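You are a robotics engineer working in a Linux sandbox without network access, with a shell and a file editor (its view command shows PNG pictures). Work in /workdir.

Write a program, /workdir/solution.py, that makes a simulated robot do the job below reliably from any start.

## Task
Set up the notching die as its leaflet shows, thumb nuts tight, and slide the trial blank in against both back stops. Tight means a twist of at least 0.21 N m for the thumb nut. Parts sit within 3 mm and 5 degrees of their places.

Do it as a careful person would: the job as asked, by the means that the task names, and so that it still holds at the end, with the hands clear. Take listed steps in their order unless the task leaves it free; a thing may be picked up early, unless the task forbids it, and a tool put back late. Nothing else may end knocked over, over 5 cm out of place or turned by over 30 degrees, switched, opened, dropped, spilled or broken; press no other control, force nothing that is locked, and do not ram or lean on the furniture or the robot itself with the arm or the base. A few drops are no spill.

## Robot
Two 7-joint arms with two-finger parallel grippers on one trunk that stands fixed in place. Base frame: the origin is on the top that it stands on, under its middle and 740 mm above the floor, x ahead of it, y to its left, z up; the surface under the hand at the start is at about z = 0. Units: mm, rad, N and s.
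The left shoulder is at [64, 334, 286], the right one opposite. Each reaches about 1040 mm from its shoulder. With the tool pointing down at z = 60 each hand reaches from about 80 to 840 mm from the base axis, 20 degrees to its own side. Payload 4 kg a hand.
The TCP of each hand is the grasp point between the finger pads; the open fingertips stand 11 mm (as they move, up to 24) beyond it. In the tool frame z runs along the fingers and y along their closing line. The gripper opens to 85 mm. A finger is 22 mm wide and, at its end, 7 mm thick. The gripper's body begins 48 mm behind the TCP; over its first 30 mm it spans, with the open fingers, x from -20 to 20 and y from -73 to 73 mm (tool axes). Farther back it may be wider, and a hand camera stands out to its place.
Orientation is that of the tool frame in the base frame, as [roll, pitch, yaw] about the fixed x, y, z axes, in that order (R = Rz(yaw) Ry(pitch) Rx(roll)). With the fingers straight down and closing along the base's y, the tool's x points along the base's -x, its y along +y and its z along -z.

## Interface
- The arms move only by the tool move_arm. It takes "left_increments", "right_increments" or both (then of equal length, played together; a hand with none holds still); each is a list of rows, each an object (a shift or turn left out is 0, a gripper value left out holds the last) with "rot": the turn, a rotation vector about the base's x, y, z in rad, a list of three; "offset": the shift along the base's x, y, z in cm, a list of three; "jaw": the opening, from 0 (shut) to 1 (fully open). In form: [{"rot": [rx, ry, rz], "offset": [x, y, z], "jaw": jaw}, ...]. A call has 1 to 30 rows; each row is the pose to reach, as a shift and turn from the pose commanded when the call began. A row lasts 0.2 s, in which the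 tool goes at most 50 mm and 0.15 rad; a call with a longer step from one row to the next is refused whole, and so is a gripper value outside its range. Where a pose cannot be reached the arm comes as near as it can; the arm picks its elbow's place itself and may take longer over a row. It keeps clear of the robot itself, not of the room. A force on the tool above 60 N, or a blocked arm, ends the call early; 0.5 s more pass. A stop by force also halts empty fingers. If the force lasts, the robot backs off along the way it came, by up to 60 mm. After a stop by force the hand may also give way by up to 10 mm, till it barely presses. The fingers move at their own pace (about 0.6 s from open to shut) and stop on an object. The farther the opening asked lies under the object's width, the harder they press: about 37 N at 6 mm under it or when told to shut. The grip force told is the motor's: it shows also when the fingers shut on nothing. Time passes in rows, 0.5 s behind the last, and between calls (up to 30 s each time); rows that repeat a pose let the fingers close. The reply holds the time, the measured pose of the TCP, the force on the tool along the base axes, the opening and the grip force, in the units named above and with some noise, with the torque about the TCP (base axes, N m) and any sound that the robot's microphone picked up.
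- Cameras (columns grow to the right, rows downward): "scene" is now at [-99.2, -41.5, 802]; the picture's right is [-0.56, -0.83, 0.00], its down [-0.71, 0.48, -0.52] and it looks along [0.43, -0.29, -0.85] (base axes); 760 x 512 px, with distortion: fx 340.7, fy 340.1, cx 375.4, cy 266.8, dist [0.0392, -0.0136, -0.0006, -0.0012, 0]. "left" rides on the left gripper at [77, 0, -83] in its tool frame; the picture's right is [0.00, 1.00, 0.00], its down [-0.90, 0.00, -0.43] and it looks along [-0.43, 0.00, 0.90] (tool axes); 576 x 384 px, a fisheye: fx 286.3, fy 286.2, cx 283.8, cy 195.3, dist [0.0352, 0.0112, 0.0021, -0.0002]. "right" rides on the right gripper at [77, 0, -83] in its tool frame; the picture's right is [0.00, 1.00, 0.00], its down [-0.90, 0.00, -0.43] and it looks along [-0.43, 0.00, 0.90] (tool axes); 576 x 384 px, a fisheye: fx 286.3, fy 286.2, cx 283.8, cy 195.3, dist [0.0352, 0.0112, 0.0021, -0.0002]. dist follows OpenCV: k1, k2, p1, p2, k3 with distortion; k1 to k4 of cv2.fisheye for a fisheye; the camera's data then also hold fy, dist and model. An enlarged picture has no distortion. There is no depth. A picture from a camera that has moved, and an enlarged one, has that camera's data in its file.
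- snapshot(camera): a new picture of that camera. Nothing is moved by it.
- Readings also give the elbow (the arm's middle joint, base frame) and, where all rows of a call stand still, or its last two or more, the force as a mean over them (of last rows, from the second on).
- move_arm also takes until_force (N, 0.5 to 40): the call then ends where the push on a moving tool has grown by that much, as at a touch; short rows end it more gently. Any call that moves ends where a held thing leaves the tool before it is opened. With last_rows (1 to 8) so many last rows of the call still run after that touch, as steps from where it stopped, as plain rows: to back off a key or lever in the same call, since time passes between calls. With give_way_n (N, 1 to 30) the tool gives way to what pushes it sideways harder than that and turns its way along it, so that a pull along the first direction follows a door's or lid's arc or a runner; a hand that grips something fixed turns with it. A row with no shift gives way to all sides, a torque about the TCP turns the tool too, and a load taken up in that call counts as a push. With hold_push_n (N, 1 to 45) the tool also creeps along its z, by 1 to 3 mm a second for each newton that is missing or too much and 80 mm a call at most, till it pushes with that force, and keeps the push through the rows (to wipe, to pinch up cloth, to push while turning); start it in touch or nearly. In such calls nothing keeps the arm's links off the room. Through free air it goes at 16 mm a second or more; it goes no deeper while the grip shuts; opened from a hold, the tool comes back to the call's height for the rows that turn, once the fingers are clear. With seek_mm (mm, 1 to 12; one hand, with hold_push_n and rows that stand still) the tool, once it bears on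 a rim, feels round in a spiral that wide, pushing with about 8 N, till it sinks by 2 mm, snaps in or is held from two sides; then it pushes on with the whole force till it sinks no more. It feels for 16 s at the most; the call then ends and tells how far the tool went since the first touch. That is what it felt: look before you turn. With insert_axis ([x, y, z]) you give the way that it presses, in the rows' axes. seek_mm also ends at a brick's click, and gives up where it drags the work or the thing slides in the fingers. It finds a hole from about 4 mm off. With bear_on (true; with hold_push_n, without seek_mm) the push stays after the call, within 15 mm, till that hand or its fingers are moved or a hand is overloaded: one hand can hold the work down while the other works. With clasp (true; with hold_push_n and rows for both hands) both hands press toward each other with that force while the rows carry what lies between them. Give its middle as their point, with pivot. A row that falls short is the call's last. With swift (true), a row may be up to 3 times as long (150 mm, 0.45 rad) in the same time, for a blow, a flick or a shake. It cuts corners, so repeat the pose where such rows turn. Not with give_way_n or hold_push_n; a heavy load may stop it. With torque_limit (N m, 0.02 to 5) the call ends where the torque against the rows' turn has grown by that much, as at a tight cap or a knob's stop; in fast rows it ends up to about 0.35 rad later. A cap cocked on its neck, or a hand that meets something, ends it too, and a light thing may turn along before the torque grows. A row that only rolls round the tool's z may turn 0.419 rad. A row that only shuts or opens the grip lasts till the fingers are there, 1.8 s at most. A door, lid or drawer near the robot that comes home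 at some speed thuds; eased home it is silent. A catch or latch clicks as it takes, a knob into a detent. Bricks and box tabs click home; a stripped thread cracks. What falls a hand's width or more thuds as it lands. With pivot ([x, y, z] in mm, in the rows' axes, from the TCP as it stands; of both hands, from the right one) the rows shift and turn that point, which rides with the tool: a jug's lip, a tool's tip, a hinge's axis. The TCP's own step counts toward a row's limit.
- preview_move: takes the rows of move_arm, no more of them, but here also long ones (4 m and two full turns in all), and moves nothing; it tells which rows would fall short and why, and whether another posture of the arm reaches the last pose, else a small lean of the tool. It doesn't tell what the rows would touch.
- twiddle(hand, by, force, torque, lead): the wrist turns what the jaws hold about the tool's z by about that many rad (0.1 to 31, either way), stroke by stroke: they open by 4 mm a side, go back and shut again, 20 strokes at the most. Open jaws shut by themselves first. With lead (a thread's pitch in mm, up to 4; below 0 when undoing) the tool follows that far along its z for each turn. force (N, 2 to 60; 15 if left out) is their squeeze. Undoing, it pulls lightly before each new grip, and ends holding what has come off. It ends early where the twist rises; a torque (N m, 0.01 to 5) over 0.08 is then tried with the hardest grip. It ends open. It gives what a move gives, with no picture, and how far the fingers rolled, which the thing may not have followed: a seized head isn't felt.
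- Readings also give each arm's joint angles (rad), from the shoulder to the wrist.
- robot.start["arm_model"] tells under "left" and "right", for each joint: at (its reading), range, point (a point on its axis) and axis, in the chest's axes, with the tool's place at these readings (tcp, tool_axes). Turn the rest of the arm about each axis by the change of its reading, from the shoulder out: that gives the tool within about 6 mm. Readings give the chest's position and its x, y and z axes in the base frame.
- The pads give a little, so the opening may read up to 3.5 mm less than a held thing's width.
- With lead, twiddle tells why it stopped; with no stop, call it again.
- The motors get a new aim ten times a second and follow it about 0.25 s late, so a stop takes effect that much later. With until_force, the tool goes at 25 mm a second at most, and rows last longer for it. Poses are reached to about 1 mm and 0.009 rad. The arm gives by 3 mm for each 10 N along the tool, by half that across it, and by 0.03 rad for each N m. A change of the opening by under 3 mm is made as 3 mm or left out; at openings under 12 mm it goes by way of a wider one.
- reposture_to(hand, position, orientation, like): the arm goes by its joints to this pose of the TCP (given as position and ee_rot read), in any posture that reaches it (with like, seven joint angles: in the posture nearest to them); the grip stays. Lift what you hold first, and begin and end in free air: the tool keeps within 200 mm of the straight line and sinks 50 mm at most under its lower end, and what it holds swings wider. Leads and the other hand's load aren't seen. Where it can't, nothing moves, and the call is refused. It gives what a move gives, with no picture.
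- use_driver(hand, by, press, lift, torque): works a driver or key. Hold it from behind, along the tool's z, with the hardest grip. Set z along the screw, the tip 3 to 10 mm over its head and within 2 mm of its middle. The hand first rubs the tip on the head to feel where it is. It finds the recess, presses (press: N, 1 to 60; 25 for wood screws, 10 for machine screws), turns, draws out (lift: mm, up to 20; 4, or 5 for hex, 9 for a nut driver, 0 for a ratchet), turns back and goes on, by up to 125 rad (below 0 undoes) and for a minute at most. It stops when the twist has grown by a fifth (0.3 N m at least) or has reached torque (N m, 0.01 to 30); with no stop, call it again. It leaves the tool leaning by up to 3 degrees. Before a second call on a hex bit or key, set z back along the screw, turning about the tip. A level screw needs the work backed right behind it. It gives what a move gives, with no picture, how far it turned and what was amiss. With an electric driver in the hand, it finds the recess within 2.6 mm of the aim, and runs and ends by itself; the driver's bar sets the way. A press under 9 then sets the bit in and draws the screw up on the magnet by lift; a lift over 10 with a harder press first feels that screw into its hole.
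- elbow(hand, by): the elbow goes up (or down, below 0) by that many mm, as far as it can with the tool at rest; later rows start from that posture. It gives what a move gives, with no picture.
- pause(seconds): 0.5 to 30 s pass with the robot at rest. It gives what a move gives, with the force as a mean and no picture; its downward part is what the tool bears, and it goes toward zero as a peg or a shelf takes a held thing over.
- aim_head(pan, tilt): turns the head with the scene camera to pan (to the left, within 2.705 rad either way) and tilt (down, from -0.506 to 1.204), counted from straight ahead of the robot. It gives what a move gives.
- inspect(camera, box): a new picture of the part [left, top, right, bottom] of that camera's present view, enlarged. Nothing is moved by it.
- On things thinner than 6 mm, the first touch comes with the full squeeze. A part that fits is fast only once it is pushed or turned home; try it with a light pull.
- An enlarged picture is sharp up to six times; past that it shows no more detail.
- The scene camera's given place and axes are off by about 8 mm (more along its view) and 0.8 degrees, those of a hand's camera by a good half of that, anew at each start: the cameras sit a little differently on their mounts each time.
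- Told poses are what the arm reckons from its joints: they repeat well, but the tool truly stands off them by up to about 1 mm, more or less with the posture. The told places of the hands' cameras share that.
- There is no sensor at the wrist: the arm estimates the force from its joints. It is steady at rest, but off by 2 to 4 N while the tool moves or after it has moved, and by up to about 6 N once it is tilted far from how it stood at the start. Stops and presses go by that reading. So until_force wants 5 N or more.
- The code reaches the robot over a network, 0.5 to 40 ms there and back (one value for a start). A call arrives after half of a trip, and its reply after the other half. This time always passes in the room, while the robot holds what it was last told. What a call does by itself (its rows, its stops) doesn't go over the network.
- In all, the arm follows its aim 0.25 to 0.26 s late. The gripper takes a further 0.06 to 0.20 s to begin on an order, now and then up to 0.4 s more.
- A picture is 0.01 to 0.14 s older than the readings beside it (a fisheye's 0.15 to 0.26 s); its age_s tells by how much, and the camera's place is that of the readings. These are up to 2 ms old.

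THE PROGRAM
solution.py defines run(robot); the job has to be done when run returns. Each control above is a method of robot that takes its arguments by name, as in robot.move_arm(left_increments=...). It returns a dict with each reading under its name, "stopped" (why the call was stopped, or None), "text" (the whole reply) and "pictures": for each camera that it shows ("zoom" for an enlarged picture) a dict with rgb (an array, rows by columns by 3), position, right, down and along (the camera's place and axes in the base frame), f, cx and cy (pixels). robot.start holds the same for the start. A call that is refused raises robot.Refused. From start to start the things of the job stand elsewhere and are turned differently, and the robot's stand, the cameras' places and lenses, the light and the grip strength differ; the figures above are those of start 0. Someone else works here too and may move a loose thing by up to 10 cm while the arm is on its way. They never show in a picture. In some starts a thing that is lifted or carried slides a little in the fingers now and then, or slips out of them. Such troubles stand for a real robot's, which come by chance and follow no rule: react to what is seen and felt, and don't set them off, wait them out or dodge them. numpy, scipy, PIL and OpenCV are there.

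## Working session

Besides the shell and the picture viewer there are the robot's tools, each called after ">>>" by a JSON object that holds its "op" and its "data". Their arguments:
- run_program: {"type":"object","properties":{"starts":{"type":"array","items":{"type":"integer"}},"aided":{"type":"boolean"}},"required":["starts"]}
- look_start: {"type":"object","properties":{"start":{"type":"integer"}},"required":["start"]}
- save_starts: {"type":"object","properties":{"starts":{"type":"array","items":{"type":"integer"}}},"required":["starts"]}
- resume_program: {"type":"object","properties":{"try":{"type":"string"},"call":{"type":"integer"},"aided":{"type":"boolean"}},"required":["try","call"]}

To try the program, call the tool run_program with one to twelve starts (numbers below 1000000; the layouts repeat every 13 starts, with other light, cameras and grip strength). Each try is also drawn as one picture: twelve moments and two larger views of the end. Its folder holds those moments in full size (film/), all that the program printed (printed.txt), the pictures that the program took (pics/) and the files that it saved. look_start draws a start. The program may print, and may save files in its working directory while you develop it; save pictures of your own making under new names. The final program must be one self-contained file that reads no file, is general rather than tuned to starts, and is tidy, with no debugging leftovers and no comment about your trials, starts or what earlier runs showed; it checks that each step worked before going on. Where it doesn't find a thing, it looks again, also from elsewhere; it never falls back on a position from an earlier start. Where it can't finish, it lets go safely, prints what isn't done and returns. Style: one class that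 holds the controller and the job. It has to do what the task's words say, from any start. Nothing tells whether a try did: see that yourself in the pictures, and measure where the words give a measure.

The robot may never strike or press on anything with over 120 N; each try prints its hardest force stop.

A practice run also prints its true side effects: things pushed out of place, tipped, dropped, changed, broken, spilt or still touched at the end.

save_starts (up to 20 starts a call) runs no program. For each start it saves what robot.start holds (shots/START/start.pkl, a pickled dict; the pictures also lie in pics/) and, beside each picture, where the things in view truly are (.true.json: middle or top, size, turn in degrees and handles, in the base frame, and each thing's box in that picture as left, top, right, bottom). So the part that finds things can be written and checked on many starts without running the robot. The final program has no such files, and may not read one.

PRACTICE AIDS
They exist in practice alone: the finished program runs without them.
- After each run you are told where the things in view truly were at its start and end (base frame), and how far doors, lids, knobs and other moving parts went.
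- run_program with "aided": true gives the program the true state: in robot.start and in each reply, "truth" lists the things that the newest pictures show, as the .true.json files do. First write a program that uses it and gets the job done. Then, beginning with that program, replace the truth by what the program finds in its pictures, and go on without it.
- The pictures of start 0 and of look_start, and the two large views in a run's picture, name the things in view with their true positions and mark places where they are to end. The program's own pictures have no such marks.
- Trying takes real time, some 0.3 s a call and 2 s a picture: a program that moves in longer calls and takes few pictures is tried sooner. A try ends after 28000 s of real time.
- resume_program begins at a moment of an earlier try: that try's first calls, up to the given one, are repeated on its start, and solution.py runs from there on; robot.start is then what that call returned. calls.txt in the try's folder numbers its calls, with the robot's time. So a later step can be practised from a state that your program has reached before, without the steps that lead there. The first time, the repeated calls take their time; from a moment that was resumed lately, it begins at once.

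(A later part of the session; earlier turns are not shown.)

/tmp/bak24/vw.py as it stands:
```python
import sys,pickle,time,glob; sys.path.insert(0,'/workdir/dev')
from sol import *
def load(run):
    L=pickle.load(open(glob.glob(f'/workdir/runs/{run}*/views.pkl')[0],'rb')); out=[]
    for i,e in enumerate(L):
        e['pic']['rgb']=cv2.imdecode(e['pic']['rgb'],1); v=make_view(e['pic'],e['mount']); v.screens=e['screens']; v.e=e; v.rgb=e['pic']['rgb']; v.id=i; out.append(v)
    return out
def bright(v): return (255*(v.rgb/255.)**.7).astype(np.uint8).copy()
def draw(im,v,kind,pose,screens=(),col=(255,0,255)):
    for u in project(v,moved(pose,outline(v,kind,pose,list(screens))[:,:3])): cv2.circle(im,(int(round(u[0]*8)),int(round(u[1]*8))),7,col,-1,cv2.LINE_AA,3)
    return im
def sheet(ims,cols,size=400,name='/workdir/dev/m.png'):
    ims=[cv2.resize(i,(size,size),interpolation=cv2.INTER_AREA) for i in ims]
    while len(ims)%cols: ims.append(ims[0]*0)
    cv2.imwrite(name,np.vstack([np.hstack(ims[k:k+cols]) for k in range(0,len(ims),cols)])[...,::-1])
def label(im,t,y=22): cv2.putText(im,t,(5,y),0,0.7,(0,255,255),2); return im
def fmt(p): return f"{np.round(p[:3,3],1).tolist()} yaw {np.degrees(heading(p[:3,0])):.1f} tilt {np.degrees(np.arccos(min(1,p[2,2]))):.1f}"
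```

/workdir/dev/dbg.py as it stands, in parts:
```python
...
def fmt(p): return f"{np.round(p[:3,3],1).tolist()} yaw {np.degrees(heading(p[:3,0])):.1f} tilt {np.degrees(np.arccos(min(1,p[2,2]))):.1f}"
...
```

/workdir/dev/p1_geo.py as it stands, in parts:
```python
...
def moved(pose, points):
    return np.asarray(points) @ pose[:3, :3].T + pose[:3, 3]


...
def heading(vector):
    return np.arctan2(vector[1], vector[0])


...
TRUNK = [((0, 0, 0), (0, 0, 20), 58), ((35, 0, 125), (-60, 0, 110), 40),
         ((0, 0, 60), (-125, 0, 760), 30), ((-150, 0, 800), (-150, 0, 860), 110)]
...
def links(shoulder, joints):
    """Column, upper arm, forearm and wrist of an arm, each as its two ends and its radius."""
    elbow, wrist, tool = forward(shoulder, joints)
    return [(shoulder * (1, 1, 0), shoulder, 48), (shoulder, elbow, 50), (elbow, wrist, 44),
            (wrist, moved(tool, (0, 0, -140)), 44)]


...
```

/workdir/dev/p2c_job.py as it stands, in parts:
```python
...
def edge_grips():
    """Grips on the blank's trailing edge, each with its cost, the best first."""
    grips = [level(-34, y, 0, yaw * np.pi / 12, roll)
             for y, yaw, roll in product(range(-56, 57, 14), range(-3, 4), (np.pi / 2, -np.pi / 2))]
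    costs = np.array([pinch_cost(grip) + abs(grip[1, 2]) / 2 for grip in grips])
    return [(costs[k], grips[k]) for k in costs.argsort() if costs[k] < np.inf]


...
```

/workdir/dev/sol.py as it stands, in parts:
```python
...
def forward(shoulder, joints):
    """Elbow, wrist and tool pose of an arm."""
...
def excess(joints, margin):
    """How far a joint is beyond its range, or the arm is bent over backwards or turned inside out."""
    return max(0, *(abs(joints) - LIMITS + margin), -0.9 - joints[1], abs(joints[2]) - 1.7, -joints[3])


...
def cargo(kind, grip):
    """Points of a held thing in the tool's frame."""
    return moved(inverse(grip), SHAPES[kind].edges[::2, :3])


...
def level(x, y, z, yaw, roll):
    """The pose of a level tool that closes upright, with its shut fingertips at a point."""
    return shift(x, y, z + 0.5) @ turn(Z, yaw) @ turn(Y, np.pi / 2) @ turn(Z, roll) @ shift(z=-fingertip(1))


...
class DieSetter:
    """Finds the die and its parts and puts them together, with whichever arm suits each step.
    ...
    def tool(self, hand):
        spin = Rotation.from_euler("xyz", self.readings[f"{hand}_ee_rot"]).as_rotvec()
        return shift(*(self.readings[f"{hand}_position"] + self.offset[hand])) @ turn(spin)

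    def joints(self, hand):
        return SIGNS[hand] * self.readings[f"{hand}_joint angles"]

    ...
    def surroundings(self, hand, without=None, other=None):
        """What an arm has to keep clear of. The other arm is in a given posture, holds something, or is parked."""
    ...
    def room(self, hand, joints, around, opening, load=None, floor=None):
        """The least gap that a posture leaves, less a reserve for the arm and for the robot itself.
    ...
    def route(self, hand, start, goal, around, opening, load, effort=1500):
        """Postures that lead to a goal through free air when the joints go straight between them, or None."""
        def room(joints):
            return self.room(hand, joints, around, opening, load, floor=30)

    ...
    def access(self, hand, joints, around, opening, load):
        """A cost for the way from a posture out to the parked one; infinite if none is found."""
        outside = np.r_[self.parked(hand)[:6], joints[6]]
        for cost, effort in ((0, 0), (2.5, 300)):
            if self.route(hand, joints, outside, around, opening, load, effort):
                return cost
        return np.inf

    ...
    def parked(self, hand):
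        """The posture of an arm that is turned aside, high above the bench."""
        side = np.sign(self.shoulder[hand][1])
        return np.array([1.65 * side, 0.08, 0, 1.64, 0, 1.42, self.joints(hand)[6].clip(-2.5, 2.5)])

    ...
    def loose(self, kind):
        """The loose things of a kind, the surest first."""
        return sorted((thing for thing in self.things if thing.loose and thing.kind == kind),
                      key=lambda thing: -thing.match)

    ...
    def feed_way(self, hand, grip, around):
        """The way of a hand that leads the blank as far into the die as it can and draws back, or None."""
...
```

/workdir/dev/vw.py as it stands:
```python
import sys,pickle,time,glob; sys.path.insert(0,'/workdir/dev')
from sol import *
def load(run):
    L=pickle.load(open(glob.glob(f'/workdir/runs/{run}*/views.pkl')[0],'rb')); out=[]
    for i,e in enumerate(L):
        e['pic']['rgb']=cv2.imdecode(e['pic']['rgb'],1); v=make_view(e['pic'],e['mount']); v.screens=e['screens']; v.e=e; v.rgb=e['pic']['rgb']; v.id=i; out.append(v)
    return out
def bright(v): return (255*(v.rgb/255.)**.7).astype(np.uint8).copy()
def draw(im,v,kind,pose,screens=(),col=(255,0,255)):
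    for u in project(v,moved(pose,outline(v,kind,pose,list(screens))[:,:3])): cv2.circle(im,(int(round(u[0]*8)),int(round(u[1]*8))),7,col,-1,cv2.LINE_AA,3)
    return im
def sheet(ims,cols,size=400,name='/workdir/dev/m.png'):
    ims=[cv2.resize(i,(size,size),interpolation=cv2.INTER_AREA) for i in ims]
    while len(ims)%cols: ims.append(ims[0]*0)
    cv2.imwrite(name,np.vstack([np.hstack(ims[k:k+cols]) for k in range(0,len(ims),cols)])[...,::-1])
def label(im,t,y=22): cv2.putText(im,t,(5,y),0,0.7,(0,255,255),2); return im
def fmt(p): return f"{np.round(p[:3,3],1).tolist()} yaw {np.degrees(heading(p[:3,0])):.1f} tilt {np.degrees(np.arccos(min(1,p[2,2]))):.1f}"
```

```bash
cd /workdir; sed -n '/STATE state_blank/,$p' runs/043_start242/trace.txt | cut -c1-190 | grep -v '^  view' | head -90; grep -n "def way" -A42 dev/p3_cls.py; grep -n "def shortest" -A75 dev/p1_geo.py
```

```text
STATE state_blank after call 572
>> see_blank
>> find blank
<< find [([394.0, 456.0, 40.0], 1.0)]
#573 t=1427.0 reposture_to r n=0 p=[330.7, 345.3, 227.5] F=[-2.1, 0.2, 4.2] o=44.4 q=[1.22, 0.69, -0.03, 1.3, 0.22, 0.58, -0.34]   
#574 t=1428.4 move_arm r n=2 p=[329.5, 345.2, 227.4] F=[-1.0, 1.2, 4.9] o=85.0 q=[1.22, 0.69, -0.02, 1.3, 0.23, 0.57, -0.34]   
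#575 inspect
#576 t=1433.3 reposture_to r n=0 p=[331.5, 345.7, 367.2] F=[-1.9, 0.2, 3.4] o=85.0 q=[1.23, 0.61, -0.01, 0.99, 0.14, 0.96, -0.23]   
#577 t=1436.4 reposture_to r n=0 p=[653.3, -188.9, 360.7] F=[-0.3, 0.0, 2.4] o=85.0 q=[0.28, 0.44, 0.01, 1.2, 0.08, 1.11, -0.26]   
#578 t=1439.5 reposture_to r n=0 p=[422.2, -644.2, 354.7] F=[-2.0, 1.2, 1.9] o=85.0 q=[-0.66, 0.25, 0.03, 1.43, 0.03, 1.26, -0.29]   
#579 t=1442.6 reposture_to r n=0 p=[32.6, -672.6, 348.8] F=[-0.6, 0.1, 2.8] o=85.0 q=[-1.55, 0.08, 0.12, 1.65, -0.01, 1.42, -0.33]   
#580 t=1443.5 move_arm r n=2 p=[34.5, -673.7, 348.8] F=[-1.2, -0.2, 2.7] o=85.0 q=[-1.54, 0.08, 0.11, 1.64, -0.01, 1.42, -0.33]   
#581 t=1447.3 reposture_to l n=0 p=[393.2, 454.5, 267.4] F=[-1.6, 2.1, -0.2] o=84.7 q=[-0.37, 0.16, -0.01, 1.82, 0.0, 1.16, -2.78]   
#582 t=1448.2 move_arm l n=2 p=[392.0, 455.7, 268.4] F=[0.8, 0.5, -1.0] o=84.7 q=[-0.38, 0.16, -0.01, 1.82, 0.0, 1.17, -2.78]   
#583 inspect
<< see_blank [393.6, 456.4, 40.5] yaw 16.5 tilt 0.0
>> plan_pinch blank [393.6, 456.4, 40.5] yaw 16.5 tilt 0.0
<< plan_pinch ('left', 'tip [-39.0, 14.0, -0.0] dir -45 roll 1', 6.89)
>> pinch blank [393.6, 456.4, 40.5] yaw 16.5 tilt 0.0 
#584 t=1481.0 reposture_to l n=0 p=[280.0, 451.2, 141.0] F=[0.0, -1.1, 1.0] o=84.7 q=[-1.06, 0.61, -0.0, 2.02, -0.46, 1.24, -0.54]   
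#585 t=1488.1 reposture_to l n=0 p=[273.6, 499.7, 125.9] F=[-2.4, -4.3, -3.0] o=84.7 q=[-1.74, 1.07, 0.0, 2.23, -0.93, 1.31, 1.7]   
#586 t=1489.0 move_arm l n=2 p=[273.0, 500.8, 126.9] F=[-1.5, -4.2, -3.0] o=58.1 q=[-1.74, 1.06, 0.0, 2.22, -0.92, 1.31, 1.69]   
#587 inspect
#588 t=1491.2 move_arm l n=8 p=[274.3, 500.6, 65.6] F=[-0.6, -2.6, -1.8] o=58.1 q=[-1.74, 1.24, 0.0, 2.15, -0.95, 1.25, 1.77]   
#589 inspect
#590 t=1494.9 move_arm l n=15 p=[332.3, 468.5, 66.5] F=[-2.3, -2.1, -2.7] o=58.1 q=[-1.65, 1.28, -0.11, 2.26, -1.14, 1.13, 1.88]   
#591 t=1496.2 move_arm l n=1 p=[332.2, 468.7, 66.0] F=[-2.2, -2.3, -2.2] o=0.7 q=[-1.65, 1.28, -0.11, 2.26, -1.14, 1.12, 1.88]   
#592 t=1498.8 move_arm l n=10 p=[333.2, 468.9, 127.2] F=[-1.2, -1.6, -7.2] o=0.7 q=[-1.66, 1.1, -0.12, 2.34, -1.12, 1.17, 1.79]   
>> hand_over
>> plan_handing left right
<< plan_handing ('tip [-34.0, 0.0, 0.0] dir 0 roll -1', 6.15)
#593 t=1530.0 reposture_to l n=0 p=[331.6, 468.3, 186.3] F=[-1.9, -3.5, -4.3] o=0.7 q=[-1.56, 0.9, 0.0, 2.39, -1.11, 1.34, 1.7]   
#594 t=1533.0 reposture_to l n=0 p=[438.4, 247.8, 206.5] F=[-0.9, -1.4, -2.8] o=0.7 q=[-0.65, 0.88, -0.01, 2.16, -1.23, 1.48, 1.47]   
#595 t=1536.0 reposture_to l n=0 p=[315.5, -59.3, 260.9] F=[-0.8, 0.4, -1.7] o=0.7 q=[0.26, 0.87, -0.04, 1.93, -1.34, 1.62, 1.24]   
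#596 t=1537.0 move_arm l n=2 p=[315.5, -57.7, 260.0] F=[-0.5, 0.6, -0.1] o=0.7 q=[0.26, 0.88, -0.04, 1.92, -1.33, 1.63, 1.23]   
>> see_held_blank 
#597 t=1540.5 reposture_to r n=0 p=[325.4, -481.8, 417.1] F=[-0.5, 0.8, 3.2] o=85.0 q=[-0.56, -0.12, 0.06, 1.63, -0.09, 1.5, 0.13]   
#598 t=1543.7 reposture_to r n=0 p=[266.7, -175.5, 476.6] F=[-1.1, 0.4, 3.8] o=85.0 q=[0.42, -0.3, -0.0, 1.6, -0.18, 1.6, 0.59]   
#599 t=1544.6 move_arm r n=2 p=[267.1, -176.2, 476.3] F=[-1.3, 0.2, 4.2] o=85.0 q=[0.42, -0.3, -0.0, 1.6, -0.18, 1.6, 0.6]   
#600 inspect
>> measure_grip 
<< measure_grip ('[-33.7, -298.4, 261.4] yaw -74.3 tilt 0.2', 'tip [-46.0, 19.0, 0.0] dir -46 roll 1')
<< see_held_blank ('[297.4, -127.3, 259.0] yaw -74.3 tilt 0.2', 'tip [-46.0, 19.0, 0.0] dir -46 roll 1')
#601 t=1546.7 reposture_to r n=0 p=[268.6, -176.8, 535.6] F=[-0.9, 0.3, 2.7] o=85.0 q=[0.42, -0.25, 0.0, 1.37, -0.18, 1.78, 0.57]   
#602 t=1550.1 reposture_to r n=0 p=[327.3, -218.2, 260.2] F=[-1.2, 0.4, 4.3] o=85.0 q=[-0.51, 0.85, -0.02, 2.04, -0.83, 1.73, 1.38]   
#603 t=1551.1 move_arm r n=2 p=[326.4, -218.3, 260.2] F=[-1.1, 1.0, 4.0] o=44.1 q=[-0.51, 0.85, -0.02, 2.04, -0.82, 1.74, 1.37]   
#604 t=1552.0 move_arm r n=2 p=[325.5, -225.0, 259.1] F=[-3.1, 1.2, 4.0] o=44.1 q=[-0.52, 0.85, -0.02, 2.03, -0.81, 1.74, 1.38]   
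#605 t=1554.6 move_arm r n=10 p=[314.1, -182.9, 259.0] F=[-1.6, -0.1, 4.7] o=44.1 q=[-0.46, 0.84, -0.05, 2.12, -0.87, 1.66, 1.41]   
#606 t=1555.9 move_arm r n=1 p=[314.1, -182.8, 258.9] F=[-1.8, 0.7, 5.5] o=0.7 q=[-0.46, 0.84, -0.05, 2.12, -0.87, 1.66, 1.41]   
#607 t=1557.0 move_arm l n=1 p=[315.5, -57.7, 260.0] F=[-1.3, 0.7, 1.0] o=44.1 q=[0.26, 0.87, -0.04, 1.92, -1.33, 1.63, 1.23]   
#608 t=1558.8 move_arm l n=6 p=[346.2, -5.5, 260.2] F=[-1.5, -2.1, -1.0] o=44.1 q=[0.15, 0.89, 0.0, 1.86, -1.22, 1.71, 1.2]   
>> feed 
#609 t=1568.8 reposture_to l n=0 p=[391.3, 396.5, 263.9] F=[-1.8, -2.0, -0.7] o=44.1 q=[-0.76, 0.48, 0.0, 1.76, -0.61, 1.57, 1.21]   
#610 t=1571.8 reposture_to l n=0 p=[31.6, 673.4, 350.1] F=[1.8, 0.4, -1.2] o=44.1 q=[-1.58, 0.08, 0.09, 1.64, -0.0, 1.42, 1.22]   
#611 t=1572.8 move_arm l n=2 p=[32.7, 672.9, 349.2] F=[-0.2, 1.7, -0.4] o=44.1 q=[-1.57, 0.08, 0.09, 1.65, -0.0, 1.42, 1.22]   
<< FAIL feed the right arm finds no free way
>> recover
#612 pause
>> feed 
<< FAIL feed the right arm finds no free way
>> recover
#613 pause
>> feed 
<< FAIL feed the right arm finds no free way
>> recover
#614 pause
>> feed 
<< FAIL feed the right arm finds no free way
>> recover
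#615 pause
>> feed 
<< FAIL feed the right arm finds no free way
>> recover
#616 pause
>> feed 
<< FAIL feed the right arm finds no free way
>> recover
#617 pause
>> feed 
<< FAIL feed the right arm finds no free way
>> recover
#618 pause
>> feed 
<< FAIL feed the right arm finds no free way
>> recover
#619 pause
>> feed 
<< FAIL feed the right arm finds no free way
>> recover
#620 pause
607:    def way(self, hand, stations, around):
608-        """Cost and first posture of a short way through stations (tool pose, opening, load), or None."""
609-        for last in postures(self.shoulder[hand], stations[-1][0])[:3]:
610-            joints, least, effort = last, np.inf, strain(last)
611-            for tool, opening, load in reversed(stations):
612-                joints = self.nearest(hand, tool, joints)
613-                least = -1 if joints is None else min(least, self.room(hand, joints, around, opening, load))
614-                if least < 0.8:
615-                    break
616-            else:
617-                cost = (effort + strain(joints)) / 3 + 2 * max(0, 1 - least / 9) + self.shunned(hand, joints)
618-                return SimpleNamespace(cost=cost, joints=joints, last=last, gap=least)
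619-        return None
620-
621-    def plan_put(self, hand, kind, grip, width, seats, around):
622-        """The best way to set a held thing on one of the seats, or None."""
623-        best = None
624-        for index, seat, tool in placings(kind, grip, width, seats):
625-            cost = np.arccos(-tool[2, 2].clip(-1, 1)) ** 2 + 6 * (1 - seat[2, 2])
626-            if best and cost > best.cost:
627-                continue
628-            rise = FREE_ABOVE[kind] + 6 - seat[2, 3] if on_die(seat) else 20
629-            opening = int(width + 8)
630-            stations = [(shift(z=rise + 45) @ tool, opening, cargo(kind, grip)),
631-                        (shift(z=rise) @ tool, opening, None), (shift(z=rise / 2) @ tool, opening, None),
632-                        (tool, opening, None)]
633-            way = self.way(hand, stations, around)
634-            if way:
635-                way.cost += cost + 0.1 * abs(way.joints[6])
636-                if best is None or way.cost < best.cost:
637-                    best = SimpleNamespace(**vars(way), index=index, seat=seat, rise=rise)
638-        return best
639-
640:    def ways_out(self, thing, tool):
641-        """Paths, each with its cost, on which a tool can take a thing up; the empty tool comes the same way.
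642-
643-        A thing that lies by the shoe or by the blank may first have to be drawn out sideways.
644-        """
645-        outline = moved(thing.pose, SHAPES[thing.kind].edges[:, :3])
646-        covers = [(pose, (75, 108)) for pose in self.canopies(thing)] + [(self.die, (120, 175))]
647-        near = [pose for pose, half in covers if (abs(moved(inverse(pose), outline)[:, :2]) < half).all(1).any()]
648-        low = outline[:, 2].min()
649-        rise = 20 + (30 * bool(near) if low < 20 else max(0, STUD_TOP - 14 - low))
650-        outward = tool[:2, 0] / np.linalg.norm(tool[:2, 0])
651-        outward *= np.sign(outward @ (thing.pose - (near or [self.die])[0])[:2, 3])
652-        for length in (0, 14, 30, 55) if near and low < 20 else (0,):
653-            drawn = shift(*(length * outward), 0.8 * (length > 0)) @ tool
654-            lifted = shift(z=rise) @ drawn
655-            yield length / 60, [tool, drawn, lifted, lifted @ shift(z=-85)]
656-
657-    def plan_pick(self, thing, seats):
658-        """The best way to take a thing so that it can be set on one of the seats, or None."""
659-        best, kind, puts = None, thing.kind, {}
660-        around = {hand: self.surroundings(hand, thing) for hand in HANDS}
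661-        for (cost, grip, width), hand in product(grasps(kind, thing.pose), self.mount):
662-            tool, load, ways = thing.pose @ grip, cargo(kind, grip), []
663-            cost += 1.2 * (hand != self.active) + 3 * tried(thing, tool)
664-            limit, shut = best.cost if best else np.inf, (tool, int(width), None)
665-            if cost >= limit or not next(placings(kind, grip, width, seats), None):
666-                continue
667-            if not self.way(hand, [(tool, int(width + 8), None), shut], around[hand]):
668-                continue
669-            for (effort, path), (extra, spare) in product(self.ways_out(thing, tool), ((0, 18), (0.7, 8))):
670-                if cost + effort + extra >= min([limit] + [way.cost for way in ways]):
671-                    continue
672-                (_, drawn, lifted, hover), opening = path, int(width + spare)
673-                aloft = [hover, lifted @ shift(z=-40), lifted @ shift(z=-15), lifted]
674-                aloft += [] if on_die(thing.pose) else [(lifted + drawn) / 2]
675-                way = self.way(hand, [(pose, opening, load) for pose in aloft]
676-                               + [(drawn, opening, None), (tool, opening, None), shut], around[hand])
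677-                if way:
678-                    way.cost += cost + effort + extra + 3 * max(0, 1 - way.gap / 4)
679-                    ways.append(SimpleNamespace(**vars(way), thing=thing, hand=hand, grip=grip, width=width,
680-                                                opening=opening, path=path))
681-            way = min(ways, key=lambda way: way.cost, default=None)
682-            if way is None or way.cost >= limit:
271:def shortest(nodes, free):
272-    """The shortest chain of postures from the first to the second that passes only free ones, or None."""
273-    lengths = np.linalg.norm((np.array(nodes)[:, None] - nodes) * (1.5, 2, 1, 1.5, 1, 1, 1), axis=2) + 0.2
274-    passable = set()
275-    while True:
276-        previous, chain = dijkstra(lengths, indices=1, return_predecessors=True)[1], [0]
277-        if previous[0] < 0:
278-            return None
279-        while chain[-1] != 1:
280-            chain.append(previous[chain[-1]])
281-        for edge in set(zip(chain, chain[1:])) - passable:
282-            steps = between(nodes[edge[0]], nodes[edge[1]])
283-            if not all(map(free, steps[np.argsort(np.arange(len(steps)) * 0.618 % 1)])):
284-                lengths[edge] = lengths[edge[::-1]] = 0
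285-                break
286-            passable.add(edge)
287-        else:
288-            return [nodes[k] for k in chain]
289-
290-
291-def explored(start, goal, hints, free, effort):
292-    """A free chain of postures, found by growing a tree from each end till the two meet, or None."""
293-    def grow(tree, target):
294-        chain = tree[np.linalg.norm((np.array([chain[-1] for chain in tree]) - target) * SWEEP, axis=1).argmin()]
295-        steps = [*between(chain[-1], target), target]
296-        count = next((k for k, joints in enumerate(steps) if not free(joints)), len(steps))
297-        if count:
298-            tree.append(chain + [steps[count - 1]])
299-        return tree[-1] if count else chain
300-
301-    trees, random = [[[start]], [[goal]]], np.random.default_rng(0)
302-    for _ in range(effort):
303-        this, that = sorted(trees, key=lambda tree: len(tree) * random.uniform(0.3, 1))
304-        near = this[random.integers(len(this))][-1] if random.random() < 0.7 else random.choice(hints)
305-        one = grow(this, near + random.normal(0, 0.6 * random.random(), 7))
306-        other = grow(that, one[-1])
307-        if other[-1] is one[-1]:
308-            nodes = (one + other[-2::-1])[::1 if one[0] is start else -1]
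309-            return shortest([start, goal] + nodes[1:-1], free) or nodes
310-    return None
311-
312-
313-def fingertip(opening):
314-    """How far the fingertips stand beyond the TCP."""
315-    return np.sqrt(57.5 ** 2 - (opening / 2 - 5.7) ** 2) - 33
316-
317-
318-def fingers_shape():
319-    """The open fingers in the tool frame, with those of their edges that the hand's camera shows clearly."""
320-    tip, bodies, edges = fingertip(OPEN), [], []
321-    ends = np.array([((-11, 42.9, -34), (-11, 42.9, -4)), ((-7, 42.5, 0), (7, 42.5, 0)),
322-                     ((11, 44.1, -34), (11, 44.1, -4)), ((11, 49.3, -34), (11, 49.3, -4)),
323-                     ((11, 44, -2.9), (11, 48.5, -2.9)), ((11, 44.5, -36.8), (11, 48.5, -36.8))]) + tip * Z
324-    for side in (1, -1):
325-        bodies.append(prism(rectangle(-11, 11, side * OPEN / 2, side * (OPEN / 2 + 7)), tip - 37, tip))
326-        edges += [line(start, end, np.linalg.norm(end - start) / 10) for start, end in ends * (1, side, 1)]
327-    return shape(bodies, edges)
328-
329-
330-SHAPES["fingers"] = fingers_shape()
331-
332-
333-@lru_cache(maxsize=None)
334-def gripper(opening):
335-    """The gripper in the tool frame: its bodies, points on their faces, and both pads."""
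336-    def bar(start, end, thickness, width):
337-        along = np.subtract(end, start)
338-        frame = shift(0, *start) @ turn(X, -np.arctan2(*along))
339-        return frame, (-width, width), (-thickness, thickness), (-4, np.linalg.norm(along) + 4), 8
340-
341-    pad, tip = opening / 2, fingertip(opening)
342-    swing = 0.699 - np.arcsin((pad - 5.7) / 57.5)
343-    knuckle = np.array([30.6 + 31.7 * np.cos(swing - 0.12), -83.5 + 31.7 * np.sin(swing - 0.12)])
344-    inner, outer = np.array([pad + 7.5, tip - 44]), np.array([pad + 24.5, tip - 51])
345-    boxes = []
346-    for side in (1, -1):
```

```bash
cd /workdir/dev; cat st.py; cat > /tmp/n1.py <<'F'
import sys; sys.path.insert(0,'/workdir/dev')
import pickle,time
from sol import *
class R: 
    Refused=Exception
st,start=pickle.load(open('/workdir/runs/043_start242/state_blank.pkl','rb'))
r=R(); r.start=start
d=DieSetter(r); vars(d).update(st)
def setq(h,raw,o):
    d.readings[f'{h}_joint angles']=np.array(raw); d.readings[f'{h}_opening']=o
    t=forward(d.shoulder[h],d.joints(h))[2]
    d.readings[f'{h}_position']=t[:3,3]-d.offset[h]; d.readings[f'{h}_ee_rot']=Rotation.from_matrix(t[:3,:3]).as_euler('xyz')
setq('right',[-0.46, 0.84, -0.05, 2.12, -0.87, 1.66, 1.41],0.7)
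setq('left',[-1.57, 0.08, 0.09, 1.65, -0.0, 1.42, 1.22],44)
blank=d.loose('blank')[0]
grip=level(-34,0,0,0,-np.pi/2)
d.load=SimpleNamespace(thing=blank,hand='right',width=1,grip=grip,jams=0)
print(d.tool('right').round(2))
around=d.surroundings('right')
w=d.feed_way('right',grip,around); print(w.cost,w.joints.round(2), d.joints('right').round(2))
load=cargo('blank',grip)
t=time.time(); print('access',d.access('right',w.joints,around,1,load),time.time()-t)
for q in (w.joints,d.joints('right')): print('room',d.room('right',q,around,1,load,floor=30), excess(q,0.03))
out=np.r_[d.parked('right')[:6],w.joints[6]]
t=time.time(); print(np.round(d.route('right',w.joints,out,around,1,load,300),2),time.time()-t)
t=time.time(); print(d.route('right',d.joints('right'),w.joints,around,1,load),time.time()-t)
t=time.time(); print(d.route('right',d.joints('right'),out,around,1,load),time.time()-t)
F
python3 /tmp/n1.py
```

```text
from vw import *
from types import SimpleNamespace as R
def state(run,name):
    st,start=pickle.load(open(glob.glob(f'/workdir/runs/{run}*/state_{name}.pkl')[0],'rb'))
    r=R(); r.start=start; r.Refused=KeyError; d=DieSetter(r); vars(d).update(st); return d
def mapimg(d,y0=None):
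    im=np.zeros(GRID.shape[:2]+(3,),np.uint8); im[d.mat]=(60,120,60); im[d.barriers[1][0]==0]=(90,60,160); im[d.barriers[2][0]<=-10]=(160,160,220); im[d.stuff]=(255,80,0)
    im[footprint(d.bodies(),0)]=(230,230,0)
    for h in HANDS: cv2.circle(im,tuple(int(k) for k in cells(d.shoulder[h])[::-1]),24,(255,255,255),1)
    c=cells(d.die[:3,3])[1]; return np.ascontiguousarray(im[:,max(0,c-340):c+400][::-1,::-1])
[[ 9.6000e-01  0.0000e+00 -2.7000e-01  3.1258e+02]
 [ 2.7000e-01  0.0000e+00  9.6000e-01 -1.8457e+02]
 [ 0.0000e+00 -1.0000e+00 -0.0000e+00  2.5756e+02]
 [ 0.0000e+00  0.0000e+00  0.0000e+00  1.0000e+00]]
0.9612971552765197 [ 2.34  1.33 -0.6   1.38 -0.73  1.39 -2.3 ] [-0.46  0.84  0.05  2.12  0.87  1.66 -1.41]
access 2.5 4.221882104873657
room 20.23538619819577 0
room 58.0 0
[[ 2.34  1.33 -0.6   1.38 -0.73  1.39 -2.3 ]
 [ 2.52  0.7  -0.24  1.37 -0.64  1.54 -2.15]
 [ 2.87 -0.03 -0.05  2.07 -0.4   0.63 -2.55]
 [ 2.33 -0.3  -0.02  2.3  -0.12  1.21 -2.21]
 [-1.65  0.08  0.    1.64  0.    1.42 -2.3 ]] 3.798923969268799
None 9.35024094581604
[array([-0.46,  0.84,  0.05,  2.12,  0.87,  1.66, -1.41]), array([-0.42378286,  0.67780165,  0.        ,  2.11899671,  0.89859202,
        1.79038175, -1.30547188]), array([-1.65      ,  0.08      ,  0.        ,  1.64      ,  0.        ,
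        1.42      , -2.30430421])] 0.08277058601379395
```

```bash
cd /workdir/dev; cat >> /tmp/n1.py <<'F'
print(fmt(d.die) if 0 else d.die.round(2))
print([ (np.round(a),np.round(b),r) for a,b,r in links(d.shoulder['right'],w.joints)])
print(TRUNK)
for cost,other in edge_grips():
    f=d.feed_way('right',other,around); fl=d.feed_way('left',other,d.surroundings('left',other=d.parked('right')))
    tip=moved(other,(0,0,24.3))
    if f or fl: print(round(cost,2),np.round(tip),round(np.degrees(heading(other[:3,2]))),round(other[2,1]), f and (round(f.cost,2),f.joints.round(2)), fl and (round(fl.cost,2),fl.joints.round(2)))
F
sed -i 's/^t=time.time(); print/#&/' /tmp/n1.py; python3 /tmp/n1.py | tail -50 | cut -c1-220; grep -n "def strain" -A8 p1_geo.py; grep -n "def edge_grips" -A22 p2c_job.py; grep -n "HANDING_COST" p*.py | head -2
```

```text
[[ 9.6000e-01  0.0000e+00 -2.7000e-01  3.1258e+02]
 [ 2.7000e-01  0.0000e+00  9.6000e-01 -1.8457e+02]
 [ 0.0000e+00 -1.0000e+00 -0.0000e+00  2.5756e+02]
 [ 0.0000e+00  0.0000e+00  0.0000e+00  1.0000e+00]]
0.9612971552765197 [ 2.34  1.33 -0.6   1.38 -0.73  1.39 -2.3 ] [-0.46  0.84  0.05  2.12  0.87  1.66 -1.41]
room 20.23538619819577 0
room 58.0 0
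[[  1.    -0.     0.   331.03]
 [  0.     1.     0.   171.12]
 [  0.     0.     1.     0.  ]
 [  0.     0.     0.     1.  ]]
[(array([  60., -330.,    0.]), array([  60., -330.,  286.]), 48), (array([  60., -330.,  286.]), array([-224.,  -36.,  386.]), 50), (array([-224.,  -36.,  386.]), array([-181.,  171.,  154.]), 44), (array([-181.,  171.,
[((0, 0, 0), (0, 0, 20), 58), ((35, 0, 125), (-60, 0, 110), 40), ((0, 0, 60), (-125, 0, 760), 30), ((-150, 0, 800), (-150, 0, 860), 110)]
0.6 [-34.   0.   0.] 0 -1 (np.float64(0.96), array([ 2.34,  1.33, -0.6 ,  1.38, -0.73,  1.39, -2.3 ])) (np.float64(1.04), array([-2.32,  1.2 , -0.29,  2.29,  0.71,  1.43, -1.99]))
0.61 [-34. -14.   0.] 0 1 (np.float64(0.96), array([ 2.36,  1.32, -0.6 ,  1.43, -0.72,  1.37,  0.86])) (np.float64(1.03), array([-2.28,  1.19, -0.3 ,  2.27,  0.74,  1.47,  1.17]))
0.61 [-34. -14.   0.] 0 -1 (np.float64(1.12), array([ 2.36,  1.32, -0.6 ,  1.43, -0.72,  1.37, -2.28])) (np.float64(1.18), array([-2.28,  1.19, -0.3 ,  2.27,  0.74,  1.47, -1.98]))
0.61 [-34.  14.   0.] 0 -1 (np.float64(0.96), array([ 2.32,  1.34, -0.6 ,  1.32, -0.73,  1.41, -2.33])) (np.float64(1.05), array([-2.36,  1.2 , -0.29,  2.32,  0.68,  1.39, -2.01]))
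0.66 [-34. -28.   0.] 0 1 (np.float64(1.12), array([ 2.38,  1.31, -0.6 ,  1.48, -0.71,  1.35,  0.89])) (np.float64(1.17), array([-2.24,  1.18, -0.3 ,  2.25,  0.77,  1.51,  1.19]))
0.66 [-34.  28.   0.] 0 -1 (np.float64(1.13), array([ 2.29,  1.36, -0.6 ,  1.27, -0.74,  1.43, -2.36])) (np.float64(1.22), array([-2.41,  1.21, -0.29,  2.34,  0.64,  1.35, -2.02]))
0.71 [-34. -14.   0.] -15 -1 (np.float64(1.0), array([ 2.21,  1.4 , -0.59,  1.09, -0.59,  1.68, -2.44])) None
0.71 [-34.  14.   0.] 15 1 None (np.float64(2.11), array([-2.59,  1.17,  0.3 ,  2.18,  0.4 ,  1.22,  1.77]))
0.73 [-34. -42.   0.] 0 1 (np.float64(2.4), array([ 2.41,  1.3 , -0.6 ,  1.53, -0.71,  1.33,  0.91])) (np.float64(2.32), array([-2.45,  1.14,  0.  ,  2.22,  0.72,  1.34,  1.43]))
0.73 [-34.  42.   0.] 0 -1 (np.float64(2.54), array([ 2.27,  1.37, -0.6 ,  1.21, -0.74,  1.45, -2.39])) (np.float64(2.63), array([-2.45,  1.22, -0.29,  2.35,  0.61,  1.31, -2.03]))
0.74 [-34.  28.   0.] 15 1 (np.float64(2.31), array([ 2.42,  1.29, -0.6 ,  1.61, -0.95,  1.15,  1.04])) (np.float64(1.77), array([-2.38,  1.14,  0.  ,  2.21,  0.51,  1.32,  1.48]))
0.74 [-34. -28.   0.] -15 -1 (np.float64(1.0), array([ 2.23,  1.39, -0.6 ,  1.15, -0.58,  1.65, -2.41])) None
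0.81 [-34. -42.   0.] -15 1 (np.float64(2.22), array([ 2.25,  1.37, -0.6 ,  1.22, -0.57,  1.62,  0.75])) None
0.81 [-34. -42.   0.] -15 -1 (np.float64(2.22), array([ 2.25,  1.37, -0.6 ,  1.22, -0.57,  1.62, -2.39])) (np.float64(1.87), array([-2.68,  1.21,  0.  ,  2.39,  0.8 ,  1.18, -1.9 ]))
0.81 [-34.  42.   0.] 15 -1 (np.float64(2.36), array([ 2.53,  1.41, -0.88,  1.56, -0.68,  0.98, -2.32])) (np.float64(2.17), array([-2.18,  1.18, -0.3 ,  2.24,  0.58,  1.44, -1.93]))
0.82 [-34. -56.   0.] 0 1 (np.float64(2.4), array([ 2.43,  1.29, -0.6 ,  1.58, -0.7 ,  1.32,  0.94])) (np.float64(2.3), array([-2.41,  1.14,  0.  ,  2.19,  0.75,  1.37,  1.44]))
0.89 [-34. -56.   0.] -15 1 (np.float64(2.02), array([ 2.28,  1.35, -0.6 ,  1.28, -0.57,  1.6 ,  0.78])) (np.float64(2.22), array([-2.63,  1.2 ,  0.  ,  2.37,  0.84,  1.22,  1.25]))
0.89 [-34.  56.   0.] 15 -1 (np.float64(2.16), array([ 2.5 ,  1.42, -0.88,  1.51, -0.68,  1.  , -2.34])) (np.float64(1.93), array([-2.45,  1.16,  0.  ,  2.27,  0.45,  1.26, -1.68]))
261:def strain(joints):
262-    """How awkward a posture is: rolled links, and joints near their ends."""
263-    return 0.5 * (abs(joints[2]) + abs(joints[4])) + 3 * np.maximum(0, abs(joints) - LIMITS + 0.3).sum()
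264-
265-
266-def between(start, end):
267-    """Postures on the straight way between two, about a finger's width apart."""
268-    return np.linspace(start, end, int(np.linalg.norm((end - start) * SWEEP)) + 3)[1:-1]
269-
209:def edge_grips():
210-    """Grips on the blank's trailing edge, each with its cost, the best first."""
211-    grips = [level(-34, y, 0, yaw * np.pi / 12, roll)
212-             for y, yaw, roll in product(range(-56, 57, 14), range(-3, 4), (np.pi / 2, -np.pi / 2))]
213-    costs = np.array([pinch_cost(grip) + abs(grip[1, 2]) / 2 for grip in grips])
214-    return [(costs[k], grips[k]) for k in costs.argsort() if costs[k] < np.inf]
215-
216-
217-def feeding(x, z):
218-    """The blank's pose in the die's frame, nose down a little, with its leading edge at x and z."""
219-    return shift(x, 0, z) @ turn(Y, 0.06) @ shift(-SHAPES["blank"].size[0] / 2)
220-
221-
222-def withdrawn(tool, grip, up=Z):
223-    """The pose of a tool after it has drawn back clear of the blank, whose face looks up."""
224-    for length in range(44, 200, 8):
225-        points = moved(grip @ shift(z=-length), gripper(HANDING_OPENING).points)
226-        if (abs(points[:, :2]) - SHAPES["blank"].size[:2] / 2).max(1).min() > 16:
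227-            break
228-    return shift(*-length * (tool[:3, 2] - up * (up @ tool[:3, 2]))) @ tool
229-
230-
231-def pushings():
p2c_job.py:134:HANDING_COST = 4.0
p4_blank.py:70:            ledge.cost += feed.cost if feed else HANDING_COST * (1 + 0.4 * (hand == self.nearer_hand()))
```

```bash
cd /workdir/runs; for r in 029_* 043_*; do s=${r##*start}; echo "$r L$((s%13)): $(grep -E '^>> (hand_over|feed|pinch|drag blank|push_blank)' $r/trace.txt | awk '{printf "%s ", $2}') | $(grep -A400 '^>> feed' $r/trace.txt | grep -B3 '^>> see_held_blank' | grep '^#' | tail -1 | awk '{print $4}') $(grep -A400 '^>> feed' $r/trace.txt | grep -B3 '^>> see_held_blank' | grep '^#' | tail -1 | grep -o 'q=.*\]')"; done
```

```text
029_start233 L12: pinch hand_over hand_over feed push_blank  | l q=[2.37, 1.18, -0.18, 2.26, 0.72, 1.4, 1.26]
029_start234 L0: pinch hand_over feed push_blank  | r q=[-2.28, 1.13, -0.0, 2.09, -0.61, 1.45, -1.55]
029_start235 L1: pinch feed push_blank  | l q=[2.46, 1.23, -0.26, 2.35, 0.61, 1.3, -2.02]
029_start236 L2: pinch pinch hand_over hand_over feed push_blank  | l q=[2.25, 1.21, -0.33, 2.26, 0.75, 1.5, 1.14]
029_start237 L3: pinch hand_over hand_over feed push_blank  | r q=[-2.45, 1.12, 0.01, 2.04, -0.68, 1.5, 1.59]
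029_start238 L4: pinch feed push_blank  | l q=[2.4, 1.21, -0.27, 2.33, 0.65, 1.34, -2.01]
029_start239 L5: pinch hand_over feed push_blank  | r q=[-2.26, 1.13, 0.0, 2.09, -0.61, 1.45, -1.54]
029_start240 L6: pinch hand_over hand_over feed push_blank  | l q=[2.25, 1.2, -0.33, 2.26, 0.75, 1.5, 1.14]
029_start241 L7: pinch feed push_blank  | r q=[-2.11, 1.14, 0.0, 1.84, -0.76, 1.63, 1.44]
029_start245 L11: pinch feed push_blank  | r q=[-2.23, 1.13, -0.06, 2.04, -0.55, 1.46, -1.63]
043_start242 L8: pinch hand_over feed feed feed feed feed feed feed feed feed feed  |  
043_start243 L9: pinch feed push_blank  | l q=[2.41, 1.22, -0.26, 2.33, 0.66, 1.34, -2.02]
043_start244 L10: pinch hand_over hand_over feed feed push_blank  | l q=[2.25, 1.21, -0.32, 2.26, 0.75, 1.5, 1.14]
043_start246 L12: pinch hand_over hand_over feed push_blank  | l q=[2.41, 1.21, -0.27, 2.32, 0.65, 1.35, -2.0]
043_start247 L0: pinch hand_over feed push_blank  | r q=[-2.27, 1.13, 0.0, 2.09, -0.61, 1.45, -1.54]
043_start248 L1: pinch feed push_blank  | l q=[2.33, 1.2, -0.26, 2.29, 0.72, 1.41, 1.17]
043_start250 L3: pinch hand_over hand_over feed push_blank  | r q=[-2.46, 1.12, 0.01, 2.04, -0.68, 1.5, 1.59]
043_start252 L5: pinch hand_over feed push_blank  | r q=[-2.28, 1.13, 0.0, 2.1, -0.61, 1.44, 1.6]
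043_start254 L7: pinch feed push_blank  | r q=[-2.08, 1.15, 0.0, 1.79, -0.68, 1.68, 1.42]
043_start258 L11: pinch feed push_blank  | r q=[-2.14, 1.13, 0.05, 2.04, -0.59, 1.52, -1.54]
```

```bash
cd /workdir/runs; grep -n -B22 -A14 "no free way" 043_start244/trace.txt | grep -v '  view' | cut -c1-200; echo ------; grep -n -i -B12 -A8 "force" 043_start254/trace.txt | grep -B12 -A8 -i "60 N\|above\|overload" | cut -c1-260 | head -60
```

```text
1021-REFUSED reposture_to it found no way there; nothing moved
1022-#739 t=1989.4 reposture_to r n=0 p=[191.6, -504.9, 227.2] F=[-0.7, -1.7, 1.2] o=44.0 q=[-1.39, 0.45, 0.03, 1.94, -0.34, 1.54, 1.54]   
1023-#740 t=1991.2 reposture_to r n=0 p=[33.6, -674.6, 349.0] F=[-0.8, -0.3, 1.2] o=44.0 q=[-1.59, 0.08, 0.06, 1.64, -0.0, 1.42, 1.54]   
1024-#741 t=1992.2 move_arm r n=2 p=[33.4, -673.4, 348.8] F=[-1.0, -0.1, 1.3] o=44.0 q=[-1.59, 0.08, 0.06, 1.64, -0.0, 1.42, 1.54]   
1025-#742 t=1995.3 reposture_to l n=0 p=[275.3, -125.8, 746.0] F=[-1.7, 3.6, -5.1] o=0.8 q=[0.46, 0.1, -0.05, 1.6, 1.28, -1.42, -1.77]   
1026-#743 t=1999.7 reposture_to l n=0 p=[532.2, -33.2, 755.8] F=[-6.7, 4.4, -3.9] o=0.8 q=[0.44, -0.04, -0.06, 1.65, 0.86, -0.38, -0.81]   
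1027-REFUSED reposture_to it found no way there; nothing moved
1028-#745 t=2002.2 reposture_to l n=0 p=[578.8, 58.0, 691.8] F=[-5.9, 4.9, -2.6] o=0.8 q=[0.43, -0.09, -0.06, 1.67, 0.74, 0.03, -0.86]   
1029-#746 t=2004.1 reposture_to l n=0 p=[565.2, 140.9, 600.1] F=[-6.5, 3.0, -2.3] o=0.8 q=[0.43, -0.14, -0.04, 1.69, 0.5, 0.44, -0.79]   
1030-#747 t=2006.0 reposture_to l n=0 p=[492.8, 199.5, 507.3] F=[-4.7, 2.1, -2.0] o=0.8 q=[0.42, -0.19, -0.04, 1.71, 0.34, 0.86, -0.8]   
1031-#748 t=2007.9 reposture_to l n=0 p=[373.4, 232.8, 439.2] F=[-2.2, 1.6, -1.3] o=0.8 q=[0.41, -0.25, -0.03, 1.73, 0.17, 1.28, -0.8]   
1032-#749 t=2009.9 reposture_to l n=0 p=[228.7, 249.6, 417.2] F=[0.3, 0.9, -2.1] o=0.8 q=[0.41, -0.3, -0.02, 1.75, -0.0, 1.7, -0.79]   
1033-#750 t=2012.0 reposture_to l n=0 p=[175.7, 183.3, 416.6] F=[0.0, 0.4, -2.4] o=0.8 q=[0.92, -0.3, 0.01, 1.75, 0.0, 1.7, -0.32]   
1034-#751 t=2014.2 reposture_to l n=0 p=[97.7, 146.2, 417.0] F=[-1.2, 0.0, -0.5] o=0.8 q=[1.31, -0.3, -0.03, 1.74, -0.01, 1.7, 0.2]   
1035-#752 t=2016.4 reposture_to l n=0 p=[12.6, 148.3, 417.0] F=[-0.8, 0.3, -2.2] o=0.8 q=[1.75, -0.3, -0.04, 1.75, -0.01, 1.69, 0.7]   
1036-#753 t=2018.5 reposture_to l n=0 p=[-63.1, 187.7, 416.7] F=[0.4, 0.0, -2.2] o=0.8 q=[2.22, -0.3, -0.04, 1.74, -0.01, 1.7, 1.19]   
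1037-#754 t=2020.5 reposture_to l n=0 p=[-19.2, 150.7, 285.8] F=[-4.1, 1.3, -1.2] o=0.8 q=[2.23, 0.2, -0.16, 1.92, 0.25, 1.62, 1.16]   
1038-#755 t=2022.5 reposture_to l n=0 p=[53.4, 145.4, 197.2] F=[-5.5, 2.9, -4.1] o=0.8 q=[2.27, 0.7, -0.21, 2.09, 0.5, 1.55, 1.16]   
1039-REFUSED reposture_to it found no way there; nothing moved
1040-REFUSED reposture_to it found no way there; nothing moved
1041-REFUSED reposture_to it found no way there; nothing moved
1042-REFUSED reposture_to it found no way there; nothing moved
1043:<< FAIL feed the left arm finds no free way
1044->> recover
1045-#760 pause
1046->> feed 
1047-#761 t=2026.2 reposture_to l n=0 p=[51.8, 143.3, 256.1] F=[-4.7, 3.5, -3.3] o=0.8 q=[2.37, 0.55, -0.07, 2.05, 0.47, 1.67, 1.32]   
1048-REFUSED reposture_to it found no way there; nothing moved
1049-#763 t=2027.8 reposture_to l n=0 p=[85.9, 138.2, 195.3] F=[-7.9, 3.2, -2.7] o=0.8 q=[2.35, 0.86, -0.14, 2.16, 0.6, 1.56, 1.27]   
1050-#764 t=2029.4 reposture_to l n=0 p=[127.1, 156.9, 134.9] F=[-9.2, 3.6, -4.1] o=0.8 q=[2.26, 1.21, -0.33, 2.26, 0.75, 1.5, 1.14]   
1051-#765 t=2030.4 move_arm l n=2 p=[128.3, 156.2, 135.8] F=[-8.6, 3.5, -4.9] o=0.8 q=[2.25, 1.21, -0.32, 2.26, 0.75, 1.5, 1.14]   
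1052->> see_held_blank 
1053-#766 t=2033.6 reposture_to r n=0 p=[377.4, -591.2, 349.9] F=[-0.1, -1.4, 0.9] o=44.0 q=[-0.66, 0.24, 0.04, 1.44, 0.0, 1.46, 1.49]   
1054-#767 t=2036.7 reposture_to r n=0 p=[516.5, -205.0, 342.3] F=[0.3, -0.7, 1.7] o=44.0 q=[0.28, 0.39, 0.02, 1.25, 0.0, 1.5, 1.44]   
1055-#768 t=2039.8 reposture_to r n=0 p=[240.6, 170.6, 325.1] F=[0.7, -0.2, 1.7] o=44.0 q=[1.23, 0.55, 0.01, 1.06, -0.0, 1.54, 1.4]   
1056-#769 t=2040.8 move_arm r n=2 p=[242.4, 169.9, 324.6] F=[0.2, -0.2, 2.0] o=85.2 q=[1.22, 0.54, 0.01, 1.07, -0.0, 1.53, 1.4]   
1057-#770 inspect
------
446->> find stripper 
447-<< find [([458.0, -621.0, 0.0], 0.98)]
448->> bring_out stripper [458.1, -621.3, 0.0] yaw 103.8 tilt 0.0
449->> drag stripper [458.1, -621.3, 0.0] yaw 103.8 tilt 0.0 
450-#282 t=634.3 reposture_to r n=0 p=[458.0, -621.8, 133.5] F=[1.7, -1.9, 0.8] o=85.3 q=[-0.65, 0.61, -0.03, 1.6, 0.02, 0.93, -2.28]   
451-#283 t=635.8 move_arm r n=2 p=[458.2, -622.5, 132.4] F=[0.7, -2.3, 1.6] o=30.2 q=[-0.65, 0.61, -0.03, 1.6, 0.02, 0.93, -2.28]   
452-#284 inspect
453-  view 74 right eye [ 385. -640.  217.]
454-#285 t=638.7 move_arm r n=5 p=[457.5, -622.1, 45.6] F=[0.7, -1.9, 0.8] o=30.2 q=[-0.65, 0.75, -0.02, 1.68, 0.02, 0.71, -2.28]   
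455:#286 t=640.7 move_arm r n=7 p=[457.6, -622.1, 33.6] F=[1.5, -1.6, 2.5] o=30.2 q=[-0.64, 0.77, -0.01, 1.69, 0.01, 0.68, -2.27] stopped in row 7 (right hand): the force on the tool changed by as much as was asked; the commanded pose now lies on the row's lin
456-#287 t=645.9 move_arm r n=21 p=[486.9, -522.6, 32.9] F=[0.6, -3.6, 29.8] o=27.7 q=[-0.38, 0.73, 0.05, 1.8, -0.04, 0.58, -2.45]   
457-#288 t=651.1 move_arm r n=21 p=[482.8, -365.7, 32.8] F=[-7.1, -8.8, 30.4] o=32.8 q=[-0.01, 0.68, 0.11, 1.92, -0.13, 0.55, -2.7]   
458:#289 t=653.0 move_arm r n=7 p=[510.2, -355.1, 33.3] F=[-2.3, 0.3, 0.9] o=31.0 q=[-0.01, 0.72, 0.09, 1.83, -0.16, 0.62, -2.68] stopped in row 7 (right hand): the force on the tool passed its limit at 60 N (the readings are from after the stop); the commande
459-#290 t=654.3 move_arm r n=4 p=[511.2, -356.3, 47.4] F=[-0.1, -0.3, -2.9] o=30.2 q=[-0.01, 0.69, 0.1, 1.82, -0.15, 0.65, -2.68]   
460-#291 t=656.2 move_arm r n=7 p=[510.4, -354.5, 132.6] F=[0.5, -0.8, 1.2] o=30.2 q=[0.06, 0.54, 0.17, 1.75, -0.11, 0.87, -2.74]   
461-#292 inspect
462-  view 75 right eye [ 438. -371.  217.]
463->> find stripper 
464-<< find [([516.0, -387.0, 0.0], 1.0)]
465->> bring_out stripper [516.3, -387.3, 0.0] yaw 104.7 tilt 0.0
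466->> drag stripper [516.3, -387.3, 0.0] yaw 104.7 tilt 0.0 
```

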